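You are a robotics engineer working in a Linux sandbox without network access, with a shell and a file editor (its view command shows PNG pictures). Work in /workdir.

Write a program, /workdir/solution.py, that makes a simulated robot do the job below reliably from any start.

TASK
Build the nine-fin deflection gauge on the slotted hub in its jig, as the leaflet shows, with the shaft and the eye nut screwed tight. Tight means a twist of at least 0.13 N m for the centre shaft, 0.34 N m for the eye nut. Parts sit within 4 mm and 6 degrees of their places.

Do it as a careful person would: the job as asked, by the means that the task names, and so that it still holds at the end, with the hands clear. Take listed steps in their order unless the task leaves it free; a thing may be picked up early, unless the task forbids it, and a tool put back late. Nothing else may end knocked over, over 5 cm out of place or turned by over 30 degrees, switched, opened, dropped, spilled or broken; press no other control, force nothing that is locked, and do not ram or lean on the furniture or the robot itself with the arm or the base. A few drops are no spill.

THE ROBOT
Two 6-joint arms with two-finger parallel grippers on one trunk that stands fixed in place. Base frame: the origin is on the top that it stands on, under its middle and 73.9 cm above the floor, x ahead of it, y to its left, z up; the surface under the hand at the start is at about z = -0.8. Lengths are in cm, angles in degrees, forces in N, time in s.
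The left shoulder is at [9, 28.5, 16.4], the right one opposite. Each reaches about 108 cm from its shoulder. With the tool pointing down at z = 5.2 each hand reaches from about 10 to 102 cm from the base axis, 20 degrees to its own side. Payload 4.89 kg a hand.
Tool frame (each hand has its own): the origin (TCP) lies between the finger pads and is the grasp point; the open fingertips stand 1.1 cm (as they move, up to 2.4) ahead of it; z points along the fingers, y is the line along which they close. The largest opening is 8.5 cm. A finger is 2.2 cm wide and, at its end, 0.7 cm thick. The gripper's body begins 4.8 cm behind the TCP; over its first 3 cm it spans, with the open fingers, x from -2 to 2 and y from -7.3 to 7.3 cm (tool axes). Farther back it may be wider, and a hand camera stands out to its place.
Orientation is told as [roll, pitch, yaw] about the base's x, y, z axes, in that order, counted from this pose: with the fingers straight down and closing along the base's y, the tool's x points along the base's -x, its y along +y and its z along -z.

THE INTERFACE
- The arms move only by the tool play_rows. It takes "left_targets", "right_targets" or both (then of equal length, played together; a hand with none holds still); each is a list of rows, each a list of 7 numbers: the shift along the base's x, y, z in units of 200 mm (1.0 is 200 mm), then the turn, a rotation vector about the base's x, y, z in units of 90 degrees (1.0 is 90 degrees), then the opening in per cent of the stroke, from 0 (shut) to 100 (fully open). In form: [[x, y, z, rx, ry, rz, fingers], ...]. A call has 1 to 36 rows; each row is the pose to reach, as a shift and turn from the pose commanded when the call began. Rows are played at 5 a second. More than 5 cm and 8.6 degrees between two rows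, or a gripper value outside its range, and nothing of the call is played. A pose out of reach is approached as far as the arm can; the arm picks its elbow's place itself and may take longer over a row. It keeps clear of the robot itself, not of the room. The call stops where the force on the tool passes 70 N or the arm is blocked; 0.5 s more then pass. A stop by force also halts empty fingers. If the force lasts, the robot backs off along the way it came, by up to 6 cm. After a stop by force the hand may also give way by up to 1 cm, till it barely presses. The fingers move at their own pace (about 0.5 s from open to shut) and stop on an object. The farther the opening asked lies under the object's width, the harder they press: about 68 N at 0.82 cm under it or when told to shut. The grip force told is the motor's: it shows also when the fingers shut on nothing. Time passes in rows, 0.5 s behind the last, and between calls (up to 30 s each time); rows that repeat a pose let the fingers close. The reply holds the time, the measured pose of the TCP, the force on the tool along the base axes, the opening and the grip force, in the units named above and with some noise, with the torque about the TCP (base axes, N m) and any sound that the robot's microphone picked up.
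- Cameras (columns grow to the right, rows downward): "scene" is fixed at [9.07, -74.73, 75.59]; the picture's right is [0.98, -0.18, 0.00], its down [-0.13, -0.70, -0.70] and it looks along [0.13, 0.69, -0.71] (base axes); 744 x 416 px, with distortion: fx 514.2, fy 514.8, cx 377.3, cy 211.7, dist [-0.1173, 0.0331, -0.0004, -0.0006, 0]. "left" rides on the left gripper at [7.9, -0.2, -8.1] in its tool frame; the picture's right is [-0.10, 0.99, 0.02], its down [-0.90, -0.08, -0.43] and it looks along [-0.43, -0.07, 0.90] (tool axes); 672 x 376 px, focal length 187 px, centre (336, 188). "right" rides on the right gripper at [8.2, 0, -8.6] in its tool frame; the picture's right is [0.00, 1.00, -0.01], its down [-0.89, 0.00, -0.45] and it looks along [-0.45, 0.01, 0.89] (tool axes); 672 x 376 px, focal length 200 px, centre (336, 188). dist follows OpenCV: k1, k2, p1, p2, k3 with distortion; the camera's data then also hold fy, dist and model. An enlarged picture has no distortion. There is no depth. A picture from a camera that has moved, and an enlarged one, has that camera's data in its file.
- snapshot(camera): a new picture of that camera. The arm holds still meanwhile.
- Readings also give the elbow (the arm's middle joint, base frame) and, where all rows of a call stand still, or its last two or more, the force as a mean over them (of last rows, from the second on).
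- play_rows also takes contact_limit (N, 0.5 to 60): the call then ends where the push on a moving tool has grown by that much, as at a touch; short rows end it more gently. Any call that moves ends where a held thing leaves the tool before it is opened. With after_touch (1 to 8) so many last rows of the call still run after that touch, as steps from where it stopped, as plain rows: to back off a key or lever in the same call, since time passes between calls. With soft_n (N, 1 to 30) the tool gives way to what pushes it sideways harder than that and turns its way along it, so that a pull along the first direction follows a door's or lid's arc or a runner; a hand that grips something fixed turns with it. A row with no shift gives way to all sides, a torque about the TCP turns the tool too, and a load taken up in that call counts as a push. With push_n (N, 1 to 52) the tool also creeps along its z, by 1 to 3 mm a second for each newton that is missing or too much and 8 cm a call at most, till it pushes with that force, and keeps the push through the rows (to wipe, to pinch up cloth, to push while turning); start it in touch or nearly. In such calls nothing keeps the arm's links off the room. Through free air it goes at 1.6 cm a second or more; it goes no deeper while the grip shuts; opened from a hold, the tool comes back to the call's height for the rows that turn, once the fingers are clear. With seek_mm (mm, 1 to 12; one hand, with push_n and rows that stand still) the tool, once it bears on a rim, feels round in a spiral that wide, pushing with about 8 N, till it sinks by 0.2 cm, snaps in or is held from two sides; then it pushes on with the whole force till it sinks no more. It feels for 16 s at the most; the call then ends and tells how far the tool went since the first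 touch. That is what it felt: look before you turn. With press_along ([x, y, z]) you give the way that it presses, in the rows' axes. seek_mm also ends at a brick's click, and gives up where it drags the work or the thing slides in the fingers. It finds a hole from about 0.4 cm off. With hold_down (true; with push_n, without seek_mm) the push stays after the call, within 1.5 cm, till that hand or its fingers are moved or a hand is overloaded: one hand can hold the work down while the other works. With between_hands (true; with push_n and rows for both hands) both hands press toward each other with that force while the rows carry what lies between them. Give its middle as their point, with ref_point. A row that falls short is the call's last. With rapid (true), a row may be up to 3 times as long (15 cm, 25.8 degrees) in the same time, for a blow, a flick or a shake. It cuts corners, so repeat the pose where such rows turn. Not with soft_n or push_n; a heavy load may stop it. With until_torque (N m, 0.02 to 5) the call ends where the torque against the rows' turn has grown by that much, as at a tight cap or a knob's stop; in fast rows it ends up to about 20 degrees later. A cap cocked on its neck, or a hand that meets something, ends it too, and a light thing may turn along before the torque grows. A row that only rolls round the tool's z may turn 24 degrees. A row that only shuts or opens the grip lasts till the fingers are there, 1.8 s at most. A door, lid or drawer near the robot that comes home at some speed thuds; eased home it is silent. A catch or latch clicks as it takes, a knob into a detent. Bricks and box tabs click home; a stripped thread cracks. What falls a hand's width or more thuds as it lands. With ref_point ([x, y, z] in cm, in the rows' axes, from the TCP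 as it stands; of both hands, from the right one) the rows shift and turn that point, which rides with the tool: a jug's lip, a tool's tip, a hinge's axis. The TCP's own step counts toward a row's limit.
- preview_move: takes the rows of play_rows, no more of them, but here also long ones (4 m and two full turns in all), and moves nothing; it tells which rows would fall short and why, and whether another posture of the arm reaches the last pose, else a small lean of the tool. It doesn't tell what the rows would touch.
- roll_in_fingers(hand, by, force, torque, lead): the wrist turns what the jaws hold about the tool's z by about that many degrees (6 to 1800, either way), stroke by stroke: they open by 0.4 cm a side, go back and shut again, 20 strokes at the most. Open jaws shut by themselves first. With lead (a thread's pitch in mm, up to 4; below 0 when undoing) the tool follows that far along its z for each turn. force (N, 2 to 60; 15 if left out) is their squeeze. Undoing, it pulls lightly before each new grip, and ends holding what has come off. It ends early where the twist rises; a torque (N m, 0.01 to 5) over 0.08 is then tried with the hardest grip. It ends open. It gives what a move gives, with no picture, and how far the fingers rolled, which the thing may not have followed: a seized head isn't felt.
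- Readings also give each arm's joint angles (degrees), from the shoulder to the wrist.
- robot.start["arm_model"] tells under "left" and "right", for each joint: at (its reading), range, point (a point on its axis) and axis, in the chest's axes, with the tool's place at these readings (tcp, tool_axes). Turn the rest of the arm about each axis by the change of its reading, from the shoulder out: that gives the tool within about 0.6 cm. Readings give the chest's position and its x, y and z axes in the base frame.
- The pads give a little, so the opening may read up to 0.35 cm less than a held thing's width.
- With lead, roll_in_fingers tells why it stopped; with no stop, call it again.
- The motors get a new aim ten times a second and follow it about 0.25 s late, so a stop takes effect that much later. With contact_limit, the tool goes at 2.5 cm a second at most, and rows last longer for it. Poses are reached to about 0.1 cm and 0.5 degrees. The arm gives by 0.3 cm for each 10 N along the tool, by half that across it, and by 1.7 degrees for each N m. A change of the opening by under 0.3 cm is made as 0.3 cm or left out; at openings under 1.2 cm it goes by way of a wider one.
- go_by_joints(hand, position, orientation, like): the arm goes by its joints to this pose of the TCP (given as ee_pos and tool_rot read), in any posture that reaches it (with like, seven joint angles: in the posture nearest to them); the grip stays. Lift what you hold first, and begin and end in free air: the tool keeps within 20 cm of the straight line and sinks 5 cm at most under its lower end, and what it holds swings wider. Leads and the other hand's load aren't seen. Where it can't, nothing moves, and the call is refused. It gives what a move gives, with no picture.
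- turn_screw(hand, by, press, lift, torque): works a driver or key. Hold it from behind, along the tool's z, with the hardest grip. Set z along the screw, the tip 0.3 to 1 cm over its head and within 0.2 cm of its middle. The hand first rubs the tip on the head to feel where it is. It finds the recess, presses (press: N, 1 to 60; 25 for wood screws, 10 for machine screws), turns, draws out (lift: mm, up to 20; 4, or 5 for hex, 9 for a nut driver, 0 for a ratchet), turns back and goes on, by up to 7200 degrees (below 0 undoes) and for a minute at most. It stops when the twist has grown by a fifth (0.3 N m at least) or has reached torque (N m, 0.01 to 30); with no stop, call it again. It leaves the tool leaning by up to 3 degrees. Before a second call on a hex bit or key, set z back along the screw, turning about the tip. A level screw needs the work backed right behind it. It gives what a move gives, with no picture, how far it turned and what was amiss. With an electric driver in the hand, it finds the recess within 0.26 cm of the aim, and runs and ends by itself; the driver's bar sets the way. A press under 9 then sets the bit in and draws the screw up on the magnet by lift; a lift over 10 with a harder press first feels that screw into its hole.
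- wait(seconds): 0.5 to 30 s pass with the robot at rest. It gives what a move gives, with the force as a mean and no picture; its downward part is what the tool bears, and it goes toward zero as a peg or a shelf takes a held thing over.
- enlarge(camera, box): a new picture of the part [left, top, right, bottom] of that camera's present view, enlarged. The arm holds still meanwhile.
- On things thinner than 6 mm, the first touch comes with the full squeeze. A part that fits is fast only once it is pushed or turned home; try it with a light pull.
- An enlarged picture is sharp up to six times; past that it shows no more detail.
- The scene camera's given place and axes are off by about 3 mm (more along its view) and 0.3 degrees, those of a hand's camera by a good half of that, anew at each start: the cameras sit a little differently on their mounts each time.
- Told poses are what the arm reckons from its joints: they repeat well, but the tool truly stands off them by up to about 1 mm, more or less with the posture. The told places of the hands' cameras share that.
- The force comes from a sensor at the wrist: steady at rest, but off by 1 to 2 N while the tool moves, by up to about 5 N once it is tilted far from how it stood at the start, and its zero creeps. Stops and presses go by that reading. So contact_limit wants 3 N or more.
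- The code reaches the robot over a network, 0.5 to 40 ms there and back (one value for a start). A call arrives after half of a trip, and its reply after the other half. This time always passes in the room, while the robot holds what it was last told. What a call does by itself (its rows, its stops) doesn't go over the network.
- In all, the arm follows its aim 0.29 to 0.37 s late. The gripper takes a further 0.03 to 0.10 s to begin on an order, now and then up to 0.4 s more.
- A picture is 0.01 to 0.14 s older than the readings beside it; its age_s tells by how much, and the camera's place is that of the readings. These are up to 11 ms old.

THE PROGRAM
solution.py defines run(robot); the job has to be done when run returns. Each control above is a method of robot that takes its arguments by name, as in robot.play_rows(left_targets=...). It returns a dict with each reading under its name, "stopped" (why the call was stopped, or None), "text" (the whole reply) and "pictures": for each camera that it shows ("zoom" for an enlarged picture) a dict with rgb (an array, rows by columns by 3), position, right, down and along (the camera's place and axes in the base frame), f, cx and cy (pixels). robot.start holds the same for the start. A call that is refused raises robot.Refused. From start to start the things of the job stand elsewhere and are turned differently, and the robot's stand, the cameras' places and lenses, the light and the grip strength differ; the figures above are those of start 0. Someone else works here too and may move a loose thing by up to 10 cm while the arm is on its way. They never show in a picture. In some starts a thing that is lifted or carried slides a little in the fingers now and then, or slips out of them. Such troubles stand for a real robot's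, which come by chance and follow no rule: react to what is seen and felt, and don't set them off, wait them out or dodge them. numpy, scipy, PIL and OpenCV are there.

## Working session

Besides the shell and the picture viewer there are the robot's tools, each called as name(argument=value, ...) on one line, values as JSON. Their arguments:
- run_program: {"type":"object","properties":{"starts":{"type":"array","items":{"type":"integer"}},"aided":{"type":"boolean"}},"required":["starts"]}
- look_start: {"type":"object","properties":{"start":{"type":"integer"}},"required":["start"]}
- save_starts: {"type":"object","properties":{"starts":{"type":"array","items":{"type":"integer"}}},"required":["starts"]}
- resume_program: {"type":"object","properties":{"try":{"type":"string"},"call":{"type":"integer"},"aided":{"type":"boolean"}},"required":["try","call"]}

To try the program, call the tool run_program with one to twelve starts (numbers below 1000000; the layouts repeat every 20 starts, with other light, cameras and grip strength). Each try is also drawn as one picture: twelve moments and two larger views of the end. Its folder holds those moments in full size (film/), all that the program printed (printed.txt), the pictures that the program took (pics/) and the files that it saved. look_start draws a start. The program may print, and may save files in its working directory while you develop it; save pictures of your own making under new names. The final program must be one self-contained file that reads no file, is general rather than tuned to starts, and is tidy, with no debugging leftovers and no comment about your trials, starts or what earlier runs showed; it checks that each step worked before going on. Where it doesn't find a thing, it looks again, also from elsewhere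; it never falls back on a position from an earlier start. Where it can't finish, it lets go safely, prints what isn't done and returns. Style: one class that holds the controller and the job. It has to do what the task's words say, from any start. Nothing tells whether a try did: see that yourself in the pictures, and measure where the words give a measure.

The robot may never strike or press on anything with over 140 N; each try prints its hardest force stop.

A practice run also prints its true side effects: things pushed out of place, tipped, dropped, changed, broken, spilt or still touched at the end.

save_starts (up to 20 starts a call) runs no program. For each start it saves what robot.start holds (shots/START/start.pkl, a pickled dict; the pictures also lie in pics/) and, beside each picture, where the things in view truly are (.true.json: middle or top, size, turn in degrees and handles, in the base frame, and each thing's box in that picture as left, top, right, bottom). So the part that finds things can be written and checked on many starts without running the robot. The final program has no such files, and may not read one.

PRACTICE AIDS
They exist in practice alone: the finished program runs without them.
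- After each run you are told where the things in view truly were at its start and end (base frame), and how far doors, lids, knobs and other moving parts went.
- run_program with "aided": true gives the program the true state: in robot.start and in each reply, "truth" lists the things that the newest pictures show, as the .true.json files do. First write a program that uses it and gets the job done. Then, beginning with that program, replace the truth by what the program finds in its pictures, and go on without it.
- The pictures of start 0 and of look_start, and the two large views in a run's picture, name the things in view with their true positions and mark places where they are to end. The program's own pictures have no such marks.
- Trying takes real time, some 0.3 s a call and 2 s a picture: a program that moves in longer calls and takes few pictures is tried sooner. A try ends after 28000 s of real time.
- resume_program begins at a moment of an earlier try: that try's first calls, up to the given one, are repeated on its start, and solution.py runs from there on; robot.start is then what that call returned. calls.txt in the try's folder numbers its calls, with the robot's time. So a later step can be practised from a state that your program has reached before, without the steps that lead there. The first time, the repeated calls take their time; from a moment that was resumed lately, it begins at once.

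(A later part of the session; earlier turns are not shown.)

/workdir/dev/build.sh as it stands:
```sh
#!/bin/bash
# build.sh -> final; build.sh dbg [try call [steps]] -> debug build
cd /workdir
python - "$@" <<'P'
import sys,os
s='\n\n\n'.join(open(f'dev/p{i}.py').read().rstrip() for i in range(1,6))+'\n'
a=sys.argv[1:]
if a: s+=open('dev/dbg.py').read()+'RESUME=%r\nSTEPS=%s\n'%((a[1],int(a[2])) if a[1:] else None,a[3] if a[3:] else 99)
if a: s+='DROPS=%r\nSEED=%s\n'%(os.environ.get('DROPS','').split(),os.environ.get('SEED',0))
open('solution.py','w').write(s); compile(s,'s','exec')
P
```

```bash
cd /workdir && sed -n 381,740p dev/p5.py
```

```text
            costs = crowdings + abs(q[:, 5]) / 1500 + (q[:, 1] / 110) ** 2 + .1 * self.parked(hand)
            for way, cost in compress(zip(ways, costs), crowdings < COLLISION):
                way.hand, way.cost = hand, way.cost + cost
                way.cost += sum(.3 + 2 * np.exp(-(norm(turn_of(old.R @ way.R.T)) / 25) ** 2)
                                for old in self.tries_at(part) if old.hand == hand)
                if part.kind == 'fin' and not lies(part):
                    way.cost += self.best_seat(hand, in_tool(part, way.p, way.R))[0]
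                options.append(way)
        if not options:
            self.give_up(part, 'neither hand can get at it')
        return min(options, key=lambda way: way.cost)

    def shut_on(self, hand, part, width):
        """Shuts the fingers and gives the part as they hold it, if they stop at its width."""
        load = in_tool(part, *self.pose(hand))
        self.grip(hand, 0)
        if not max(width - .45, .2) < self.width(hand) < width + .3:
            self.grip(hand, max(width, self.width(hand)) + 1.5)
            raise RuntimeError("the fingers didn't close on it")
        self.gripped[hand] = self.width(hand)
        return load

    def descend(self, way):
        """Brings the open fingers down round the part; at a low part, till they touch what it lies on."""
        hand, growth = way.hand, fingertip(way.width) - fingertip(way.opening)
        self.glide(hand, way.hover - 1.5 * way.back, way.R, pace=1)
        if flat(way.part) or lies(way.part):
            self.glide(hand, way.p + way.back, way.R, pace=.35, contact_limit=5)
            short = self.lower(hand, way.p[2] - growth, self.force_at_rest(hand), 4)
            self.shift(hand, (max(growth, -short) - .03) * UP)
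        else:
            touched = self.glide(hand, way.p, way.R, pace=.35, contact_limit=5)
            short = self.pose(hand)[0][2] - way.p[2]
            if touched:
                self.shift(hand, (.3 + growth) * way.back)
        if short > (.9 if lies(way.part) else .35):
            raise RuntimeError('the fingers met something beside it')

    def pick(self, part):
        """Looks at the part from several sides, takes it and lifts it; gives the hand that has it."""
        if len(tries := self.tries_at(part)) % 4 == 3:
            self.tried_grasps.append(tries[-1])
            self.give_up(part, "it can't be taken from there")
        way, views = self.plan_grasp(part), []
        hand, point = way.hand, middle_of(part) * LEVEL + top_of(part) * UP
        for _ in range(1 + lies(part)):
            sights = [way.R @ (self.camera[hand].eye - 8 * UP)] + [view.eye - point for view in views]
            self.stand_off(hand, point, sights, spare=part)
            views.append(self.look_at(hand, part))
        part = self.examine(part, views, 1.2)
        plan = self.plan_grasp(part)
        hand = plan.hand
        self.tried_grasps.append(plan)
        self.park(OTHER[hand])
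        self.opening[hand] = plan.opening
        self.go(hand, plan.hover, plan.R)
        part = self.examine(part, views + [self.look_at(hand, part, 1.)], .36)
        way = min(grasps(part, self.bench), key=lambda way: norm(turn_of(way.R @ plan.R.T)) + norm(way.p - plan.p))
        way.hand = hand
        self.descend(way)
        self.load[hand], self.origin = self.shut_on(hand, part, way.width), part
        self.loose = [other for other in self.loose if other is not part]
        self.shift(hand, 3.5 * way.back, pace=1)
        return hand

    def plan_meeting(self, giver):
        """The giver's posture at which the other hand can best take its load by the top, and that hand's turn."""
        taker, load, options = OTHER[giver], self.load[giver], []
        spot = free_spot(load)
        for x, y, z, rise, swing in product((24, 33, 42), (-12, 0, 12), (30, 38), (25, 40, 55), (-25, 0, 25)):
            axis = unit(heading(90. * INWARD[giver] + swing) + np.tan(np.radians(rise)) * UP)
            R = frame(axis, -UP) @ frame(load.R[:, 2], UP).T
            p = (x, y, z) - R @ at(load, spot[0])
            part = thing(load.kind, p + R @ load.p, R @ load.R, load.size)
            ahead = np.cross(axis, UP) if load.kind == 'shaft' else part.R[:, 0]
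            for side in (1, -1):
                way = holding(part, spot, frame(-axis, side * ahead), axis)
                cost = z / 100 + .3 * (norm((p - self.built[0].p) * LEVEL) < 11) + .3 * (side < 0 and load.kind == 'fin')
                options.append((cost, posture(giver, p, R), posture(giver, p - 8 * R[:, 2], R),
                                posture(taker, way.p, way.R), posture(taker, way.hover, way.R)))
        cost, *postures = map(np.array, zip(*options))
        for hand, q, balls in zip((giver, giver, taker, taker), postures, (load_balls(load, 0), *[NO_BALLS] * 3)):
            cost += self.crowding(hand, q, 6, balls, beside=np.array([[0, 0, 999, 0]])) + ((q[:, 3:] / (110, 80, 300)) ** 4).sum(1)
        return postures[0][cost.argmin()], poses(taker, postures[2][cost.argmin()][None])[1][0]

    def hand_over(self, giver):
        """Passes a part that was taken lying to the other hand, which takes it by its top."""
        taker, (meeting, axes) = OTHER[giver], self.plan_meeting(giver)
        self.travel(giver, meeting)
        spot, part = free_spot(self.load[giver]), self.held(giver)
        views = [self.look_at(giver, part, 1.3)]
        part = sighted(part, views, self.pose(giver)[1], [.2, .05, .05, 2, 2, 6])
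        way = holding(part, spot, axes, -axes[:, 2])
        self.opening[taker] = way.opening + .6
        self.go(taker, way.hover, axes)
        part = sighted(part, views + [self.look_at(taker, part, 1.8)], axes, [.2, .2, .1, 2, 1, 3])
        ahead = axes[:, 0] if part.kind == 'shaft' else part.R[:, 0] * np.sign(part.R[:, 0] @ axes[:, 0])
        way = holding(part, spot, frame(-part.R[:, 2], ahead), part.R[:, 2])
        self.glide(taker, way.hover - way.back, way.R)
        if self.glide(taker, way.p, way.R, pace=.4, contact_limit=5):
            raise RuntimeError('the hands met')
        load = self.shut_on(taker, part, way.width)
        self.load[giver], self.load[taker] = None, load
        self.grip(giver, self.width(giver) + 2)
        self.shift(giver, -8 * self.pose(giver)[1][:, 2], pace=2)
        self.park(giver)
        return taker

    def realign(self, hand, seat):
        """Measures the hub, which has some play in its jig, and moves what is built and the seat with it."""
        mark = next((part for part in self.built if part.kind == 'cap'), self.built[0])
        others = [part for part in self.built if part is not mark] + [self.held(hand)]
        pieces = cut([self.look_at(hand, mark, .5)], mark, .5)
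        start = search([moved(mark, R=turn(UP, yaw)) for yaw in ((-3., 0., 3.) if mark.kind == 'hub' else (0.,))],
                       pieces, lattice(.4, .08), .08, others)
        seen = fit(start, pieces, [.3, .3, 0, 0, 0, 3 * (mark.kind == 'hub')], .2, others)
        if likeness(seen, pieces, others=others)[0] < .35:
            return seat
        R = seen.R @ mark.R.T
        *self.built, seat = (thing(part.kind, seen.p + R @ (part.p - mark.p), R @ part.R, part.size)
                             for part in self.built + [seat])
        return seat

    def caught(self, hand):
        """Whether the held part meets something to both sides when it is lifted a little."""
        sideways, forces = .35 * self.pose(hand)[1][:, 1], []
        self.shift(hand, .3 * UP)
        for step in (1, -2):
            self.shift(hand, step * sideways, pace=.25)
            forces.append(self.force_at_rest(hand))
        self.shift(hand, sideways)
        return (forces[1] - forces[0]) @ unit(sideways) > 2.5

    def lower(self, hand, z, free, limit=7):
        """Goes down till the load bears; tells how far above this height that is."""
        self.shift(hand, (z - .45 - self.pose(hand)[0][2]) * UP, pace=.28, contact_limit=limit)
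        push = self.force_at_rest(hand) - free
        self.shift(hand, np.clip(push * (.015, .015, .03), -.3, .6))
        return self.pose(hand)[0][2] - z

    def insert(self, hand, seat, depth):
        """Lowers the held part into its seat, feeling round for it if it lands on the rim."""
        p, R = carrying(self.load[hand], seat)
        free = self.force_at_rest(hand)
        for offset in sorted(lattice(.45, .2), key=norm):
            self.glide(hand, (p + offset) * LEVEL + self.pose(hand)[0][2] * UP, R)
            short = self.lower(hand, p[2], free)
            if short < .25:
                return
            if short < depth - .45 or self.caught(hand):
                self.lower(hand, p[2], free, 12)
                return
            self.shift(hand, .2 * UP)
        raise RuntimeError("it doesn't go into its seat")

    def place(self, hand, seat):
        """Sets the held part on the gauge and starts it on its thread, if it has one; gives its true seat."""
        p, R = carrying(self.load[hand], seat)
        depth = PARTS[seat.kind].depth * self.size[2]
        self.go(hand, p + (depth + (3.5 if seat.kind in LYING else 1.8)) * UP, R)
        if seat.kind != 'cap':
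            seat = self.realign(hand, seat)
        self.insert(hand, seat, depth)
        if seat.kind in THREADED:
            self.roll(hand, 60, .08, seat.p, until_torque=.15)
            seat.R = frame(UP, self.held(hand).R[:, 0])
        return seat

    def release(self, hand, spread):
        """Opens the fingers by this much and lifts them off the part."""
        top = top_of(self.held(hand)) if self.load[hand] else self.pose(hand)[0][2] + 4
        self.load[hand] = None
        self.grip(hand, self.width(hand) + spread)
        self.shift(hand, max(top + 4.5 - self.pose(hand)[0][2], 3) * UP, pace=1.5)

    def reach_over(self, spot, opening):
        """Brings the lower hand down, open, over the part that was fitted last."""
        part, hand = self.built[-1], min(HANDS, key=lambda hand: self.pose(hand)[0][2])
        way = min((holding(part, spot, frame(-UP, side * part.R[:, 0]), UP) for side in (1, -1)),
                  key=lambda way: abs(posture(hand, way.p, way.R)[5] - 20))
        self.opening[hand] = opening
        self.go(hand, way.hover, way.R)
        if self.glide(hand, way.p, way.R, pace=.4, contact_limit=6) and self.pose(hand)[0][2] > way.p[2] + .4:
            raise RuntimeError('the fingers met something beside it')
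        return hand, way

    def twist(self, hand):
        return self.call('wait', seconds=.5)[hand + '_torque'][2]

    def nip_up(self, hand, slack):
        """Turns on in small steps; tells whether the twist at rest came up to the nut's torque."""
        for _ in range(24):
            self.roll(hand, 1.5)
            if self.twist(hand) - slack > NUT_TORQUE:
                return True
        return False

    def sits(self, hand, seat):
        """Whether pictures show the part on its seat; one that they show off it counts as loose."""
        point, views = middle_of(seat) * LEVEL + top_of(seat) * UP, []
        sights = [self.pose(hand)[1] @ (self.camera[hand].eye - 14 * UP)]
        others = [part for part in self.built if part is not seat]
        guesses = [moved(seat, z * UP) for z in np.arange(-.4, 2.1, .2)]
        for _ in range(3):
            self.stand_off(hand, point, sights + [view.eye - point for view in views])
            views.append(self.look_at(hand, seat, 1.5))
            pieces = cut(views, seat, .5)
            seen = fit(search(guesses, pieces, lattice(.16, .08), .08, others), pieces, [.1, .1, .3, 1, 1, 3], .2, others)
            off, plain = middle_of(seen) - middle_of(seat), likeness(seen, pieces, others=others)[0] > .42
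            if plain and norm(off * LEVEL) < .45 and -.9 < off[2] < .6:
                return True
        self.loose += [seen] if plain else []
        return False

    def let_go(self):
        """Frees both hands: an empty one backs off, and a held part goes back where it came from."""
        for hand in sorted(HANDS, key=lambda hand: bool(self.load[hand])):
            p, R = self.pose(hand)
            if self.load[hand]:
                home, load = self.origin, self.load[hand]
                if lies(home) and load.R[2, 2] < -.8:
                    home = self.standing_room(hand, load)
                self.park(OTHER[hand])
                p, R = carrying(load, home)
                self.go(hand, p + 6 * UP, R)
                self.glide(hand, p + 5.5 * UP, R)
                self.lower(hand, p[2], self.force_at_rest(hand))
                self.release(hand, 1.2)
                self.loose.append(home)
            elif p[2] < 45:
                if not self.opening[hand]:
                    self.grip(hand, self.width(hand) + .8)
                if self.crowding(hand, posture(hand, p - 6 * R[:, 2], R)[None], self.width(hand))[0] < COLLISION:
                    self.shift(hand, -6 * R[:, 2], pace=1.5)

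    def standing_room(self, hand, load):
        """Where a part that is held by its top can be stood: a fin in an empty slot of a rack."""
        if load.kind == 'fin':
            homes = [thing('fin', rack.p, rack.R, rack.size) for rack in self.fixtures if rack.kind == 'rack']
        else:
            homes = [thing(load.kind, middle_of(self.origin) * LEVEL + self.bench * UP, R, load.size)
                     for R in turn(UP, np.arange(12) * 30.)]
        p, R = map(np.array, zip(*(carrying(load, home) for home in homes)))
        return homes[self.approach_cost(hand, p, R, STANDING[load.kind][2]).argmin()]

    # ------------------------------------------------------------ the job

    def fetch(self, kind):
        """Gets one part into a hand that holds it by its top; gives that hand."""
        hand = self.pick(self.locate(kind))
        if not lies(self.origin):
            return hand
        if kind == 'fin' and self.load[hand].R[:, 2] @ (-.3, 0, 1) < 0:
            self.load[hand], self.origin = end_for_end(self.load[hand]), end_for_end(self.origin)
        return self.hand_over(hand)

    def mount(self, kind):
        """Fetches one part and fits it; one that slips out over its seat may have fallen into it."""
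        hand = self.fetch(kind)
        seat = self.best_seat(hand, self.load[hand])[1]
        try:
            seat = self.place(hand, seat)
        except RuntimeError:
            if self.load[hand] or norm((self.missed_at - middle_of(seat)) * LEVEL) > 4:
                raise
        self.missed_at = seat.p
        self.release(hand, .75 if kind == 'fin' else 1.6)
        if not self.sits(hand, seat):
            raise RuntimeError("it isn't on its seat")
        self.built.append(seat)
        self.phantoms, self.missed_at = [], None

    def tighten_shaft(self):
        """Takes the shaft by its thick part and rolls it down its thread until it is tight."""
        hand, _ = self.reach_over(((0, 0, SHAFT_HEIGHT), 6.5, 2.55), 4.5)
        for _ in range(4):
            reply = self.call('roll_in_fingers', hand=hand, by=1800, force=20, torque=SHAFT_TORQUE, lead=10 * THREAD_LEAD)
            if 'rose to the torque asked' in str(reply['stopped']):
                return self.finish_screw(hand)
        raise RuntimeError("it doesn't come tight")

    def tighten_nut(self):
        """Turns the nut down half a turn at a time, and the last of the way in small steps."""
        nut, (hand, way) = self.built[-1], self.reach_over(STANDING['nut'], 6.2)
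        for _ in range(16):
            free, slack = self.force_at_rest(hand), self.now[hand + '_torque'][2]
            self.shut_on(hand, nut, way.width)
            self.shift(hand, np.clip(.012 * (self.force_at_rest(hand) - free) * LEVEL, -.2, .2))
            stroke = self.posture(hand)[5] + 90
            try:
                if self.roll(hand, stroke, stroke / 360 * THREAD_LEAD, until_torque=.15) and self.nip_up(hand, slack):
                    break
            finally:
                nut.R = frame(UP, self.pose(hand)[1][:, 0])
            self.grip(hand, 6.2)
            if self.posture(hand)[5] < -15:
                self.roll(hand, -180)
        else:
            raise RuntimeError("it doesn't come tight")
        self.finish_screw(hand)

    def finish_screw(self, hand):
        self.release(hand, 1.6)
        self.built[-1] = moved(self.built[-1], -THREAD_TRAVEL * self.size[2] * UP)
        if not self.sits(hand, self.built[-1]):
            raise LookupError(f"the {PARTS[self.built.pop().kind].name} is tight but not down on its seat")

    def persevere(self, name, step, *arguments):
        for _ in range(ATTEMPTS):
            try:
                return step(*arguments)
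            except (RuntimeError, self.robot.Refused) as trouble:
                print(f'{name}: {trouble}')
                self.free_hands()
        raise LookupError(f'the {name} failed {ATTEMPTS} times')

    def free_hands(self):
        for _ in range(3):
            try:
                return self.let_go()
            except (RuntimeError, self.robot.Refused) as trouble:
                print(f'letting go: {trouble}')
        raise LookupError("a hand can't be freed")

    def prepare(self):
        self.make_ready()
        views = self.find_hub()
        self.fixtures = find_fixtures(views, self.built[0], self.bench)
        self.take_stock(views)
        if fins := [part for part in self.loose if part.kind == 'fin' and not lies(part)]:
            tall = stature(views, fins, self.bench)
            for part in self.built + self.loose + self.fixtures:
                part.size[2] = self.size[2] = tall
        self.map_room()

    def run(self):
        left = list(ORDER)
        try:
            self.persevere('first look', self.prepare)
            for kind in ORDER:
                self.persevere(PARTS[kind].name, self.mount, kind)
                if kind in THREADED:
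                    self.persevere(PARTS[kind].name, self.tighten_shaft if kind == 'shaft' else self.tighten_nut)
                left.remove(kind)
            print('The gauge is built, with the shaft and the eye nut tight.')
        except LookupError as trouble:
            print(f'Stopped: {trouble}. Not fitted:', ', '.join(f'{left.count(kind)} {PARTS[kind].name}' for kind in dict.fromkeys(left)))
            with suppress(LookupError):
                self.free_hands()
        for hand in HANDS:
            with suppress(RuntimeError, self.robot.Refused):
                self.park(hand)


def run(robot):
    GaugeBuilder(robot).run()
```

```bash
cd /workdir && cat dev/dbg.py dev/ed.py dev/t.py tmp/t22.py tmp/rv.py tmp/t21.py tmp/sum.sh tmp/plan.py
```

```text
import sys, time, pickle, os, traceback, json
np.set_printoptions(precision=2,suppress=True,linewidth=200)
LOG=open("log.txt","w"); ME=[None]
def print(*a): LOG.write("%6.1f #%d "%(ME[0].now['t'],ME[0].n)+" ".join(map(str,a))+"\n"); LOG.flush()
NAMES={'cap':'nose cap','shaft':'centre shaft','washer':'brass washer','collar':'red collar','nut':'eye nut','fin':'gauge fin','hub':'slotted hub'}
def off(part):
    T=[t for t in ME[0].now.get('truth') or [] if t['name']==NAMES[part.kind]]; m=middle_of(part)
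    s='%s at %s tilt %.1f yaw %.0f'%(part.kind,m,np.degrees(np.arccos(np.clip(part.R[2,2],-1,1))),bearing(part.R[:,2 if lies(part) else 0]))
    if T: t=min(T,key=lambda t:norm(m-t['centre'])); s+=' | off %s tilt %s yaw %s'%(m-t['centre'],t.get('tilt'),t.get('yaw'))
    return s
def draw(tag,part,pieces,others=()):
    ims=[]
    for v in pieces[-4:]:
        k=360/max(v.rgb.shape[:2]); im=cv2.resize(v.rgb,None,fx=k,fy=k,interpolation=cv2.INTER_CUBIC); im=np.clip(im*min(2.2,220/np.percentile(im,98)),0,255).astype(np.uint8)
        for u in (project(v,seen_edges(part,v,others)[0])+.5)*k-.5: cv2.circle(im,(int(round(u[0]*16)),int(round(u[1]*16))),9,(0,255,0),-1,cv2.LINE_AA,4)
        ims.append(np.pad(im,((0,362-im.shape[0]),(0,2),(0,0))))
    if ims: cv2.imwrite('o%04d_%s_%s.jpg'%(ME[0].n,tag,part.kind),np.hstack(ims)[:,:,::-1])
_fit,_like,_measure,_detect=fit,likeness,measure,detect; LAST=[None]
def likeness(part,pieces,shifts=np.zeros((1,3)),others=(),step=0.):
    r=_like(part,pieces,shifts,others,step); LAST[0]=(part,pieces,others,r.max()); return r
def measure(part,views,others,reach):
    r,s=_measure(part,views,others,reach); print('  measure %.2f'%s,off(r)); draw('m',r,cut(views,r,.5),others); return r,s
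def detect(views,kind,count,*a):
    r=_detect(views,kind,count,*a); print(' detect',kind,count,'->',len(r))
    for p in r: print('    %.2f'%_like(p,nearest_pieces(views,p,.5))[0],off(p))
    return r
def last(tag):
    p,pc,o,s=LAST[0]; print('  %s %.2f'%(tag,s),off(p)); draw(tag,p,pc,o)
_sighted=sighted
def sighted(*a): r=_sighted(*a); last('sight'); return r
class Dbg(GaugeBuilder):
    n=0
    def call(s,control,**a):
        s.n+=1
        if a.get('contact_limit')==12 and len(a.get('left_targets') or a['right_targets'])>0 and sys._getframe(2).f_code.co_name=='travel': print('  slowly',len(a.get('left_targets') or a['right_targets']))
        try: return GaugeBuilder.call(s,control,**a)
        finally:
            ex=[l[:130] for l in s.now['text'].split('\n') if not l.startswith(('left_','right_','chest','t:','left joints','right joints','taken','stops so far')) and 'as much as was asked' not in l and 'of its own' not in l]
            if ex: print('   >',control,ex)
    def place(s,hand,seat):
        k=s.load[hand].kind; s.rng=getattr(s,'rng',None) or np.random.default_rng(int(abs(s.bench)*1e6)+SEED)
        s.done=getattr(s,'done',set())
        if k in DROPS and k not in s.done and (k!='fin' or s.rng.random()<.25 or len(s.built)==10):
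            s.done.add(k); load=s.load[hand]; depth=PARTS[k].depth*s.size[2]; p,R=carrying(load,seat)
            q=s.route(hand,posture(hand,p+(depth+(3.5 if k in LYING else 1.8))*UP,R)); i=s.rng.integers(len(q)); P,Rs=poses(hand,q[:i+1]); s.play(hand,P,Rs)
            print('DROP',k,'row %d/%d'%(i,len(q)),middle_of(s.held(hand))); s.grip(hand,s.width(hand)+.6); s.grip(hand,0); s.shift(hand,UP)
        return GaugeBuilder.place(s,hand,seat)
    def look_round(s,place):
        r=GaugeBuilder.look_round(s,place); print('   truth',[(t['name'],t['centre'],t.get('tilt')) for t in s.now.get('truth') or [] if t['name']==NAMES[s.kind] and (s.kind!='fin' or t.get('tilt',0)>3)]); return r
    def mount(s,kind):
        s.kind=kind
        pickle.dump({k:v for k,v in vars(s).items() if k not in('robot','now','overviews','room')},open('state%04d.pkl'%s.n,'wb'))
        print('MOUNT',kind,len(s.built),'cpu %.0f'%time.process_time()); GaugeBuilder.mount(s,kind)
    def map_room(s):
        GaugeBuilder.map_room(s); np.savez_compressed('room.npz',floor=s.room.floor,distance=s.room.distance.astype(np.float16))
    def take_stock(s,views,*a):
        def pack(v): d=dict(vars(v)); d['rgb']=cv2.imencode('.png',v.rgb)[1]; d.pop('unblocked'); d.pop('wood',0); return d
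        pickle.dump(([pack(v) for v in views],[pack(v) for v in s.overviews] if len(views)>9 else [],{k:getattr(s,k) for k in('built','loose','fixtures','phantoms','size','bench')}),open('stock%04d.pkl'%s.n,'wb'))
        print('stock size',s.size,'bench %.2f'%s.bench,off(s.built[0]),'arm',s.error['left'][6:]); GaugeBuilder.take_stock(s,views,*a)
    def prepare(s): GaugeBuilder.prepare(s); print('  fixtures',[(f.kind,f.p.round(1).tolist(),round(bearing(f.R[:,0]))) for f in s.fixtures if f.kind!='rack'])
    def plan_grasp(s,part):
        w=GaugeBuilder.plan_grasp(s,part); print('  plan',w.hand,'cost %.2f'%w.cost,posture(w.hand,w.p,w.R).round(),'cam %.1f'%(w.R[:,0]@part.R[:,2 if lies(part) else 0])); return w
    def plan_meeting(s,g): r=GaugeBuilder.plan_meeting(s,g); print('  meeting',r[0]); return r
    def realign(s,hand,seat): r=GaugeBuilder.realign(s,hand,seat); last('realign'); print('   moved',r.p-seat.p,'q',s.posture(hand).round(),'held',off(s.held(hand))); return r
    def shut_on(s,hand,part,width):
        try: return GaugeBuilder.shut_on(s,hand,part,width)
        finally: print('  shut %.2f of %.2f'%(s.width(hand),width),s.now[hand+'_contact_force'],s.now[hand+'_grasp_force'])
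    def lower(s,hand,z,free,*a): r=GaugeBuilder.lower(s,hand,z,free,*a); print('  lower short %.2f'%r,'push',s.f-free); return r
    def force_at_rest(s,hand): s.g=getattr(s,'f',0); s.f=GaugeBuilder.force_at_rest(s,hand); return s.f
    def caught(s,hand): r=GaugeBuilder.caught(s,hand); print('  caught',r,s.f-s.g); return r
    def twist(s,hand): r=GaugeBuilder.twist(s,hand); print('  twist',r,'spin %.0f z %.2f'%tuple(s.posture(hand)[[5,2]]),s.now[hand+'_contact_force']); return r
    def sits(s,hand,seat): r=GaugeBuilder.sits(s,hand,seat); last('sits'); print('   sits',r,middle_of(LAST[0][0])-middle_of(seat)); return r
def run(robot):
    b=ME[0]=Dbg(robot)
    try:
        if RESUME and robot.start['t']>1:
            d,n=RESUME; vars(b).update(pickle.load(open('/workdir/runs/%s/state%04d.pkl'%(d,n),'rb'))); z=np.load('/workdir/runs/%s/room.npz'%d); b.room=Record(floor=z['floor'],distance=z['distance'].astype(np.float32))
            for kind in ORDER[len(b.built)-1:][:STEPS]: b.persevere(PARTS[kind].name,b.mount,kind); kind in('shaft','nut') and b.persevere(kind,getattr(b,'tighten_'+kind))
        else: b.run()
    except Exception: print(traceback.format_exc())
    print('END cpu %.0f'%time.process_time())
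def ed(f,*pairs):
    f='/workdir/dev/'+f; s=open(f).read()
    for a,b in zip(pairs[::2],pairs[1::2]):
        if isinstance(a,tuple):
            assert s.count(a[0])==1,(a,s.count(a[0])); i=s.index(a[0]); j=s.index(a[1],i+1) if a[1] else len(s); s=s[:i]+b+s[j:]
        else:
            assert s.count(a)==1,(a,s.count(a)); s=s.replace(a,b)
    open(f,'w').write(s)
import sys,os,time; sys.path.insert(0,'/workdir/dev')
from data import *
for _f in ('p1','p2','p3','p4','p5'):
    if os.path.exists(f'/workdir/dev/{_f}.py'): exec(compile(open(f'/workdir/dev/{_f}.py').read(),f'/workdir/dev/{_f}.py','exec'))
np.set_printoptions(precision=3,suppress=True,linewidth=170)
def V(n,kinds,hand=None,err=None,run='012'):
    out=[]
    for q in views(n,kinds,run):
        if hand and q['hand']!=hand: continue
        v=view_of(q,q['hand'],q['R']); v.truth=q['truth']; v.tcp=q['tcp']; v.w=q['w']; v.tag=q['tag'][0]
        if err is not None: remount(v,np.r_[err[q['hand']],0,0,0])
        v.blind=np.concatenate([arm_balls(v.hand,posture(v.hand,v.tcp,v.tool)[None],v.w)[0][0],arm_balls(OTHER[v.hand],posture(OTHER[v.hand],np.array([34,36.*INWARD[v.hand],40]),downward(0.))[None],8.5)[0][0],STAND]); v.blind=v.blind[norm(v.blind[:,:3]-v.eye)>v.blind[:,3]+1]
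        v.unblocked=unblocked(v); out.append(v)
    return out
def facts(n,run='012'):
    T=truth(n,run); g=lambda s:[t for t in T if t['name']==s]
    S=g('nose cap')[0]['size'][0]/11.16; K=g('centre shaft')[0]['size'][2]/16.8
    return g,np.array([S,S,K]),g('red collar')[0]['foot_top_z'][0]
def overlay(parts,v,size=420,others=(),dots=True):
    k=size/max(v.rgb.shape[:2]); im=cv2.resize(v.rgb,None,fx=k,fy=k,interpolation=cv2.INTER_CUBIC)
    im=np.clip(im*min(2.2,210/np.percentile(im,98)),0,255).astype(np.uint8)
    for part in parts if dots else ():
        P,T,A=seen_edges(part,v,others)
        for u in (project(v,P)+.5)*k-.5: cv2.circle(im,(int(round(u[0]*16)),int(round(u[1]*16))),10,(0,255,0),-1,cv2.LINE_AA,4)
    return im
NAMES={'cap':'nose cap','shaft':'centre shaft','washer':'brass washer','collar':'red collar','nut':'eye nut','fin':'gauge fin'}
def true_thing(k,t,size):
    c=np.array(t['centre'])
    if k=='nut':
        a=np.radians(t['tilt']); ax=heading(t['yaw']-90.)*np.sin(a)+UP*np.cos(a); R=frame(ax,np.cross(UP,ax)); return thing(k,c-ax*3*size[2],R,size)
    if k=='fin': return thing(k,c-heading(t['yaw'])*FIN_WIDTH/2*size[0]-UP*FIN_HEIGHT/2*size[2],turn(UP,t['yaw']),size)
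    return thing(k,[*c[:2],t['foot_top_z'][0]],AXES,size)
exec(open('/workdir/dev/t.py').read())
import pickle
class K(GaugeBuilder):
    def __init__(s,d,n):
        vars(s).update(pickle.load(open(f'/workdir/runs/{d}/state{n:04d}.pkl','rb'))); z=np.load(f'/workdir/runs/{d}/room.npz'); s.room=Record(floor=z['floor'],distance=z['distance'].astype(np.float32))
        s.P={h:tuple(a[0] for a in poses(h,PARKED[None])) for h in HANDS}
    def pose(s,h): return s.P[h]
    def width(s,h): return s.opening[h]
    def play(s,h,p,R,**o):
        q=posture(h,p,R); b=arm_balls(h,q,s.opening[h])[0]; o=s.arm(OTHER[h])
        D=norm(b[:,:,None,:3]-o[:,:3])-b[:,:,None,3]-o[:,3]; i=np.unravel_index(D.argmin(),D.shape)
        print('   ',h,'rows',len(p),'top %.0f'%p[:,2].max(),'gap %.1f'%D.min(),[int(k) for k in i],'crowd %.2f'%s.crowding(h,q,s.opening[h],beside=o).max(),'end',q[-1].round()); s.P[h]=p[-1],R[-1]
if __name__=='__main__':
  for P in ([0.,10,72,0,0,0],):
    PARKED=np.array(P); print(P)
    k=K('017_start107',397); part=[p for p in k.loose if p.kind=='collar'][0]; w=k.plan_grasp(part); print(w.hand,w.cost)
    k.opening[w.hand]=w.opening; k.go(w.hand,w.hover,w.R); k.load[w.hand]=in_tool(part,w.p,w.R); seat=k.best_seat(w.hand,k.load[w.hand])[1]; p,R=carrying(k.load[w.hand],seat); k.go(w.hand,p+4*UP,R)
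    import glob; n=sorted(int(f[-8:-4]) for f in glob.glob('/workdir/runs/017_start109/state*.pkl') if int(f[-8:-4])<317)[-1]
    k=K('017_start109',n); part=[p for p in k.loose if p.kind=='fin'][0]; w=k.plan_grasp(part); print(w.hand,w.cost)
    k.opening[w.hand]=w.opening; k.go(w.hand,w.hover,w.R); k.load[w.hand]=in_tool(part,w.p,w.R); k.loose=[p for p in k.loose if p is not part]; seat=k.best_seat(w.hand,k.load[w.hand])[1]; p,R=carrying(k.load[w.hand],seat); k.go(w.hand,p+5.5*UP,R)
    for hub in ((27,13,6),(24,15,6)):
      k.P={h:tuple(a[0] for a in poses(h,PARKED[None])) for h in HANDS}; hub=np.array(hub,float); az=posture('right',hub,FINGERS_DOWN)[0]; k.opening['right']=8.5; k.load=dict.fromkeys(HANDS); k.loose=[];k.built=[];k.racks=[]; k.room=room_map([],0,[])
      for yaw,d,t in CALIBRATION[3:]:
        R=downward(az+yaw,t); k.go('right',hub-d*R[:,2],R)
__name__='x'; exec(open('/workdir/tmp/t21.py').read()); exec(open('/workdir/tmp/t22.py').read().split('\n',1)[1])
import re,json
def pic(d,call,k):
    d='/workdir/runs/'+d; calls=[int(l.split()[0]) for l in open(d+'/calls.txt') if 'enlarge' in l or 'snapshot' in l]
    files=sorted((f for f in glob.glob(d+'/pics/*.json') if '/000_' not in f),key=lambda f:int(os.path.basename(f).split('_')[0]))
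    f=files[calls.index(call)]; q=json.load(open(f)); q['rgb']=cv2.imread(f[:-4]+'png')[:,:,::-1].copy()
    v=view_of(q,'left',AXES); v.unblocked=unblocked(v); return v
def states(d): return sorted(int(f[-8:-4]) for f in glob.glob(f'/workdir/runs/{d}/state*.pkl'))
exec(open('/workdir/dev/t.py').read())
import pickle,glob
def stock(f):
    a,b,s=pickle.load(open(f,'rb'))
    def un(d):
        v=Record(**d); v.rgb=cv2.imdecode(v.rgb,1); v.unblocked=unblocked(v); return v
    return [un(d) for d in a],[un(d) for d in b],Record(**s)
if __name__=='__main__':
    vs,ov,s=stock('/workdir/runs/017_start103/stock0089.pkl')
    save('a.png',grid([v.rgb for v in vs[:12]],3,.7))
#!/bin/bash
# trouble lines + short stats per try
for d in runs/$1_start*; do echo "== $d $(tail -n1 $d/log.txt)"; grep -v 'MOUNT\|  plan \|  measure \|  shut \|realign\|moved \[\|lower short\|sits \|twist\|detect\|  [01]\.[0-9][0-9] \|stock size\|  sight\|meeting\|fingers rolled\|END\|push on the tool\|has grown\|torque grew' $d/log.txt | cut -c1-${2:-150} | head -n ${3:-14}; echo "   short:" $(grep -o 'short -\?[0-9.]*' $d/log.txt | cut -c7-); done
# plan.py RUN_start x y [half]: top view from the survey + room map
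__name__='x'; exec(open('/workdir/tmp/t21.py').read())
ims=[]
for a in sys.argv[1:]:
    d,x,y,h=a.split(','); x,y,h=float(x),float(y),float(h)
    vs,ov,s=stock(sorted(glob.glob(f'/workdir/runs/{d}/stock*.pkl'))[0]); k=220/h; c=np.array([x-h,y-h,s.bench]); n=int(2*h*k)
    P=np.array([x,y,s.bench]); vs=sorted([v for v in vs if shown(v,project(v,P),60) and v.unblocked[tuple(project(v,P).astype(int)[::-1])]],key=lambda v:norm(v.eye-P)+norm(project(v,P)-v.rgb.shape[1::-1]/np.array(2.))/12)
    z=np.load(f'/workdir/runs/{d}/room.npz'); H=(z['distance']<0).sum(0)
    X,Y=np.meshgrid(c[0]+np.arange(n)/k,c[1]+np.arange(n)/k); Hm=H[np.clip((Y-z['floor'][1]).round().astype(int),0,139),np.clip((X-z['floor'][0]).round().astype(int),0,103)]
    row=[from_above(v,v.rgb,c,(n,n),k) for v in (vs+vs)[:2]]; o=row[0].copy(); o[Hm>0]=o[Hm>0]//2+cv2.applyColorMap(np.minimum(Hm*8,255).astype(np.uint8),cv2.COLORMAP_JET)[Hm>0][:,::-1]//2
    ims+=[np.ascontiguousarray(i.transpose(1,0,2)[::-1,::-1]) for i in row+[o]]
save('a.png',grid(ims,3))
```

```bash
cd /workdir && dev/build.sh && wc solution.py && tail -5 solution.py && du -sh runs && df -h . | tail -1
```

```text
 1663 10523 83770 solution.py
                self.park(hand)


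def run(robot):
    GaugeBuilder(robot).run()
6.8G	runs
/dev/vda        252G  8.4G   73G  11% /
```

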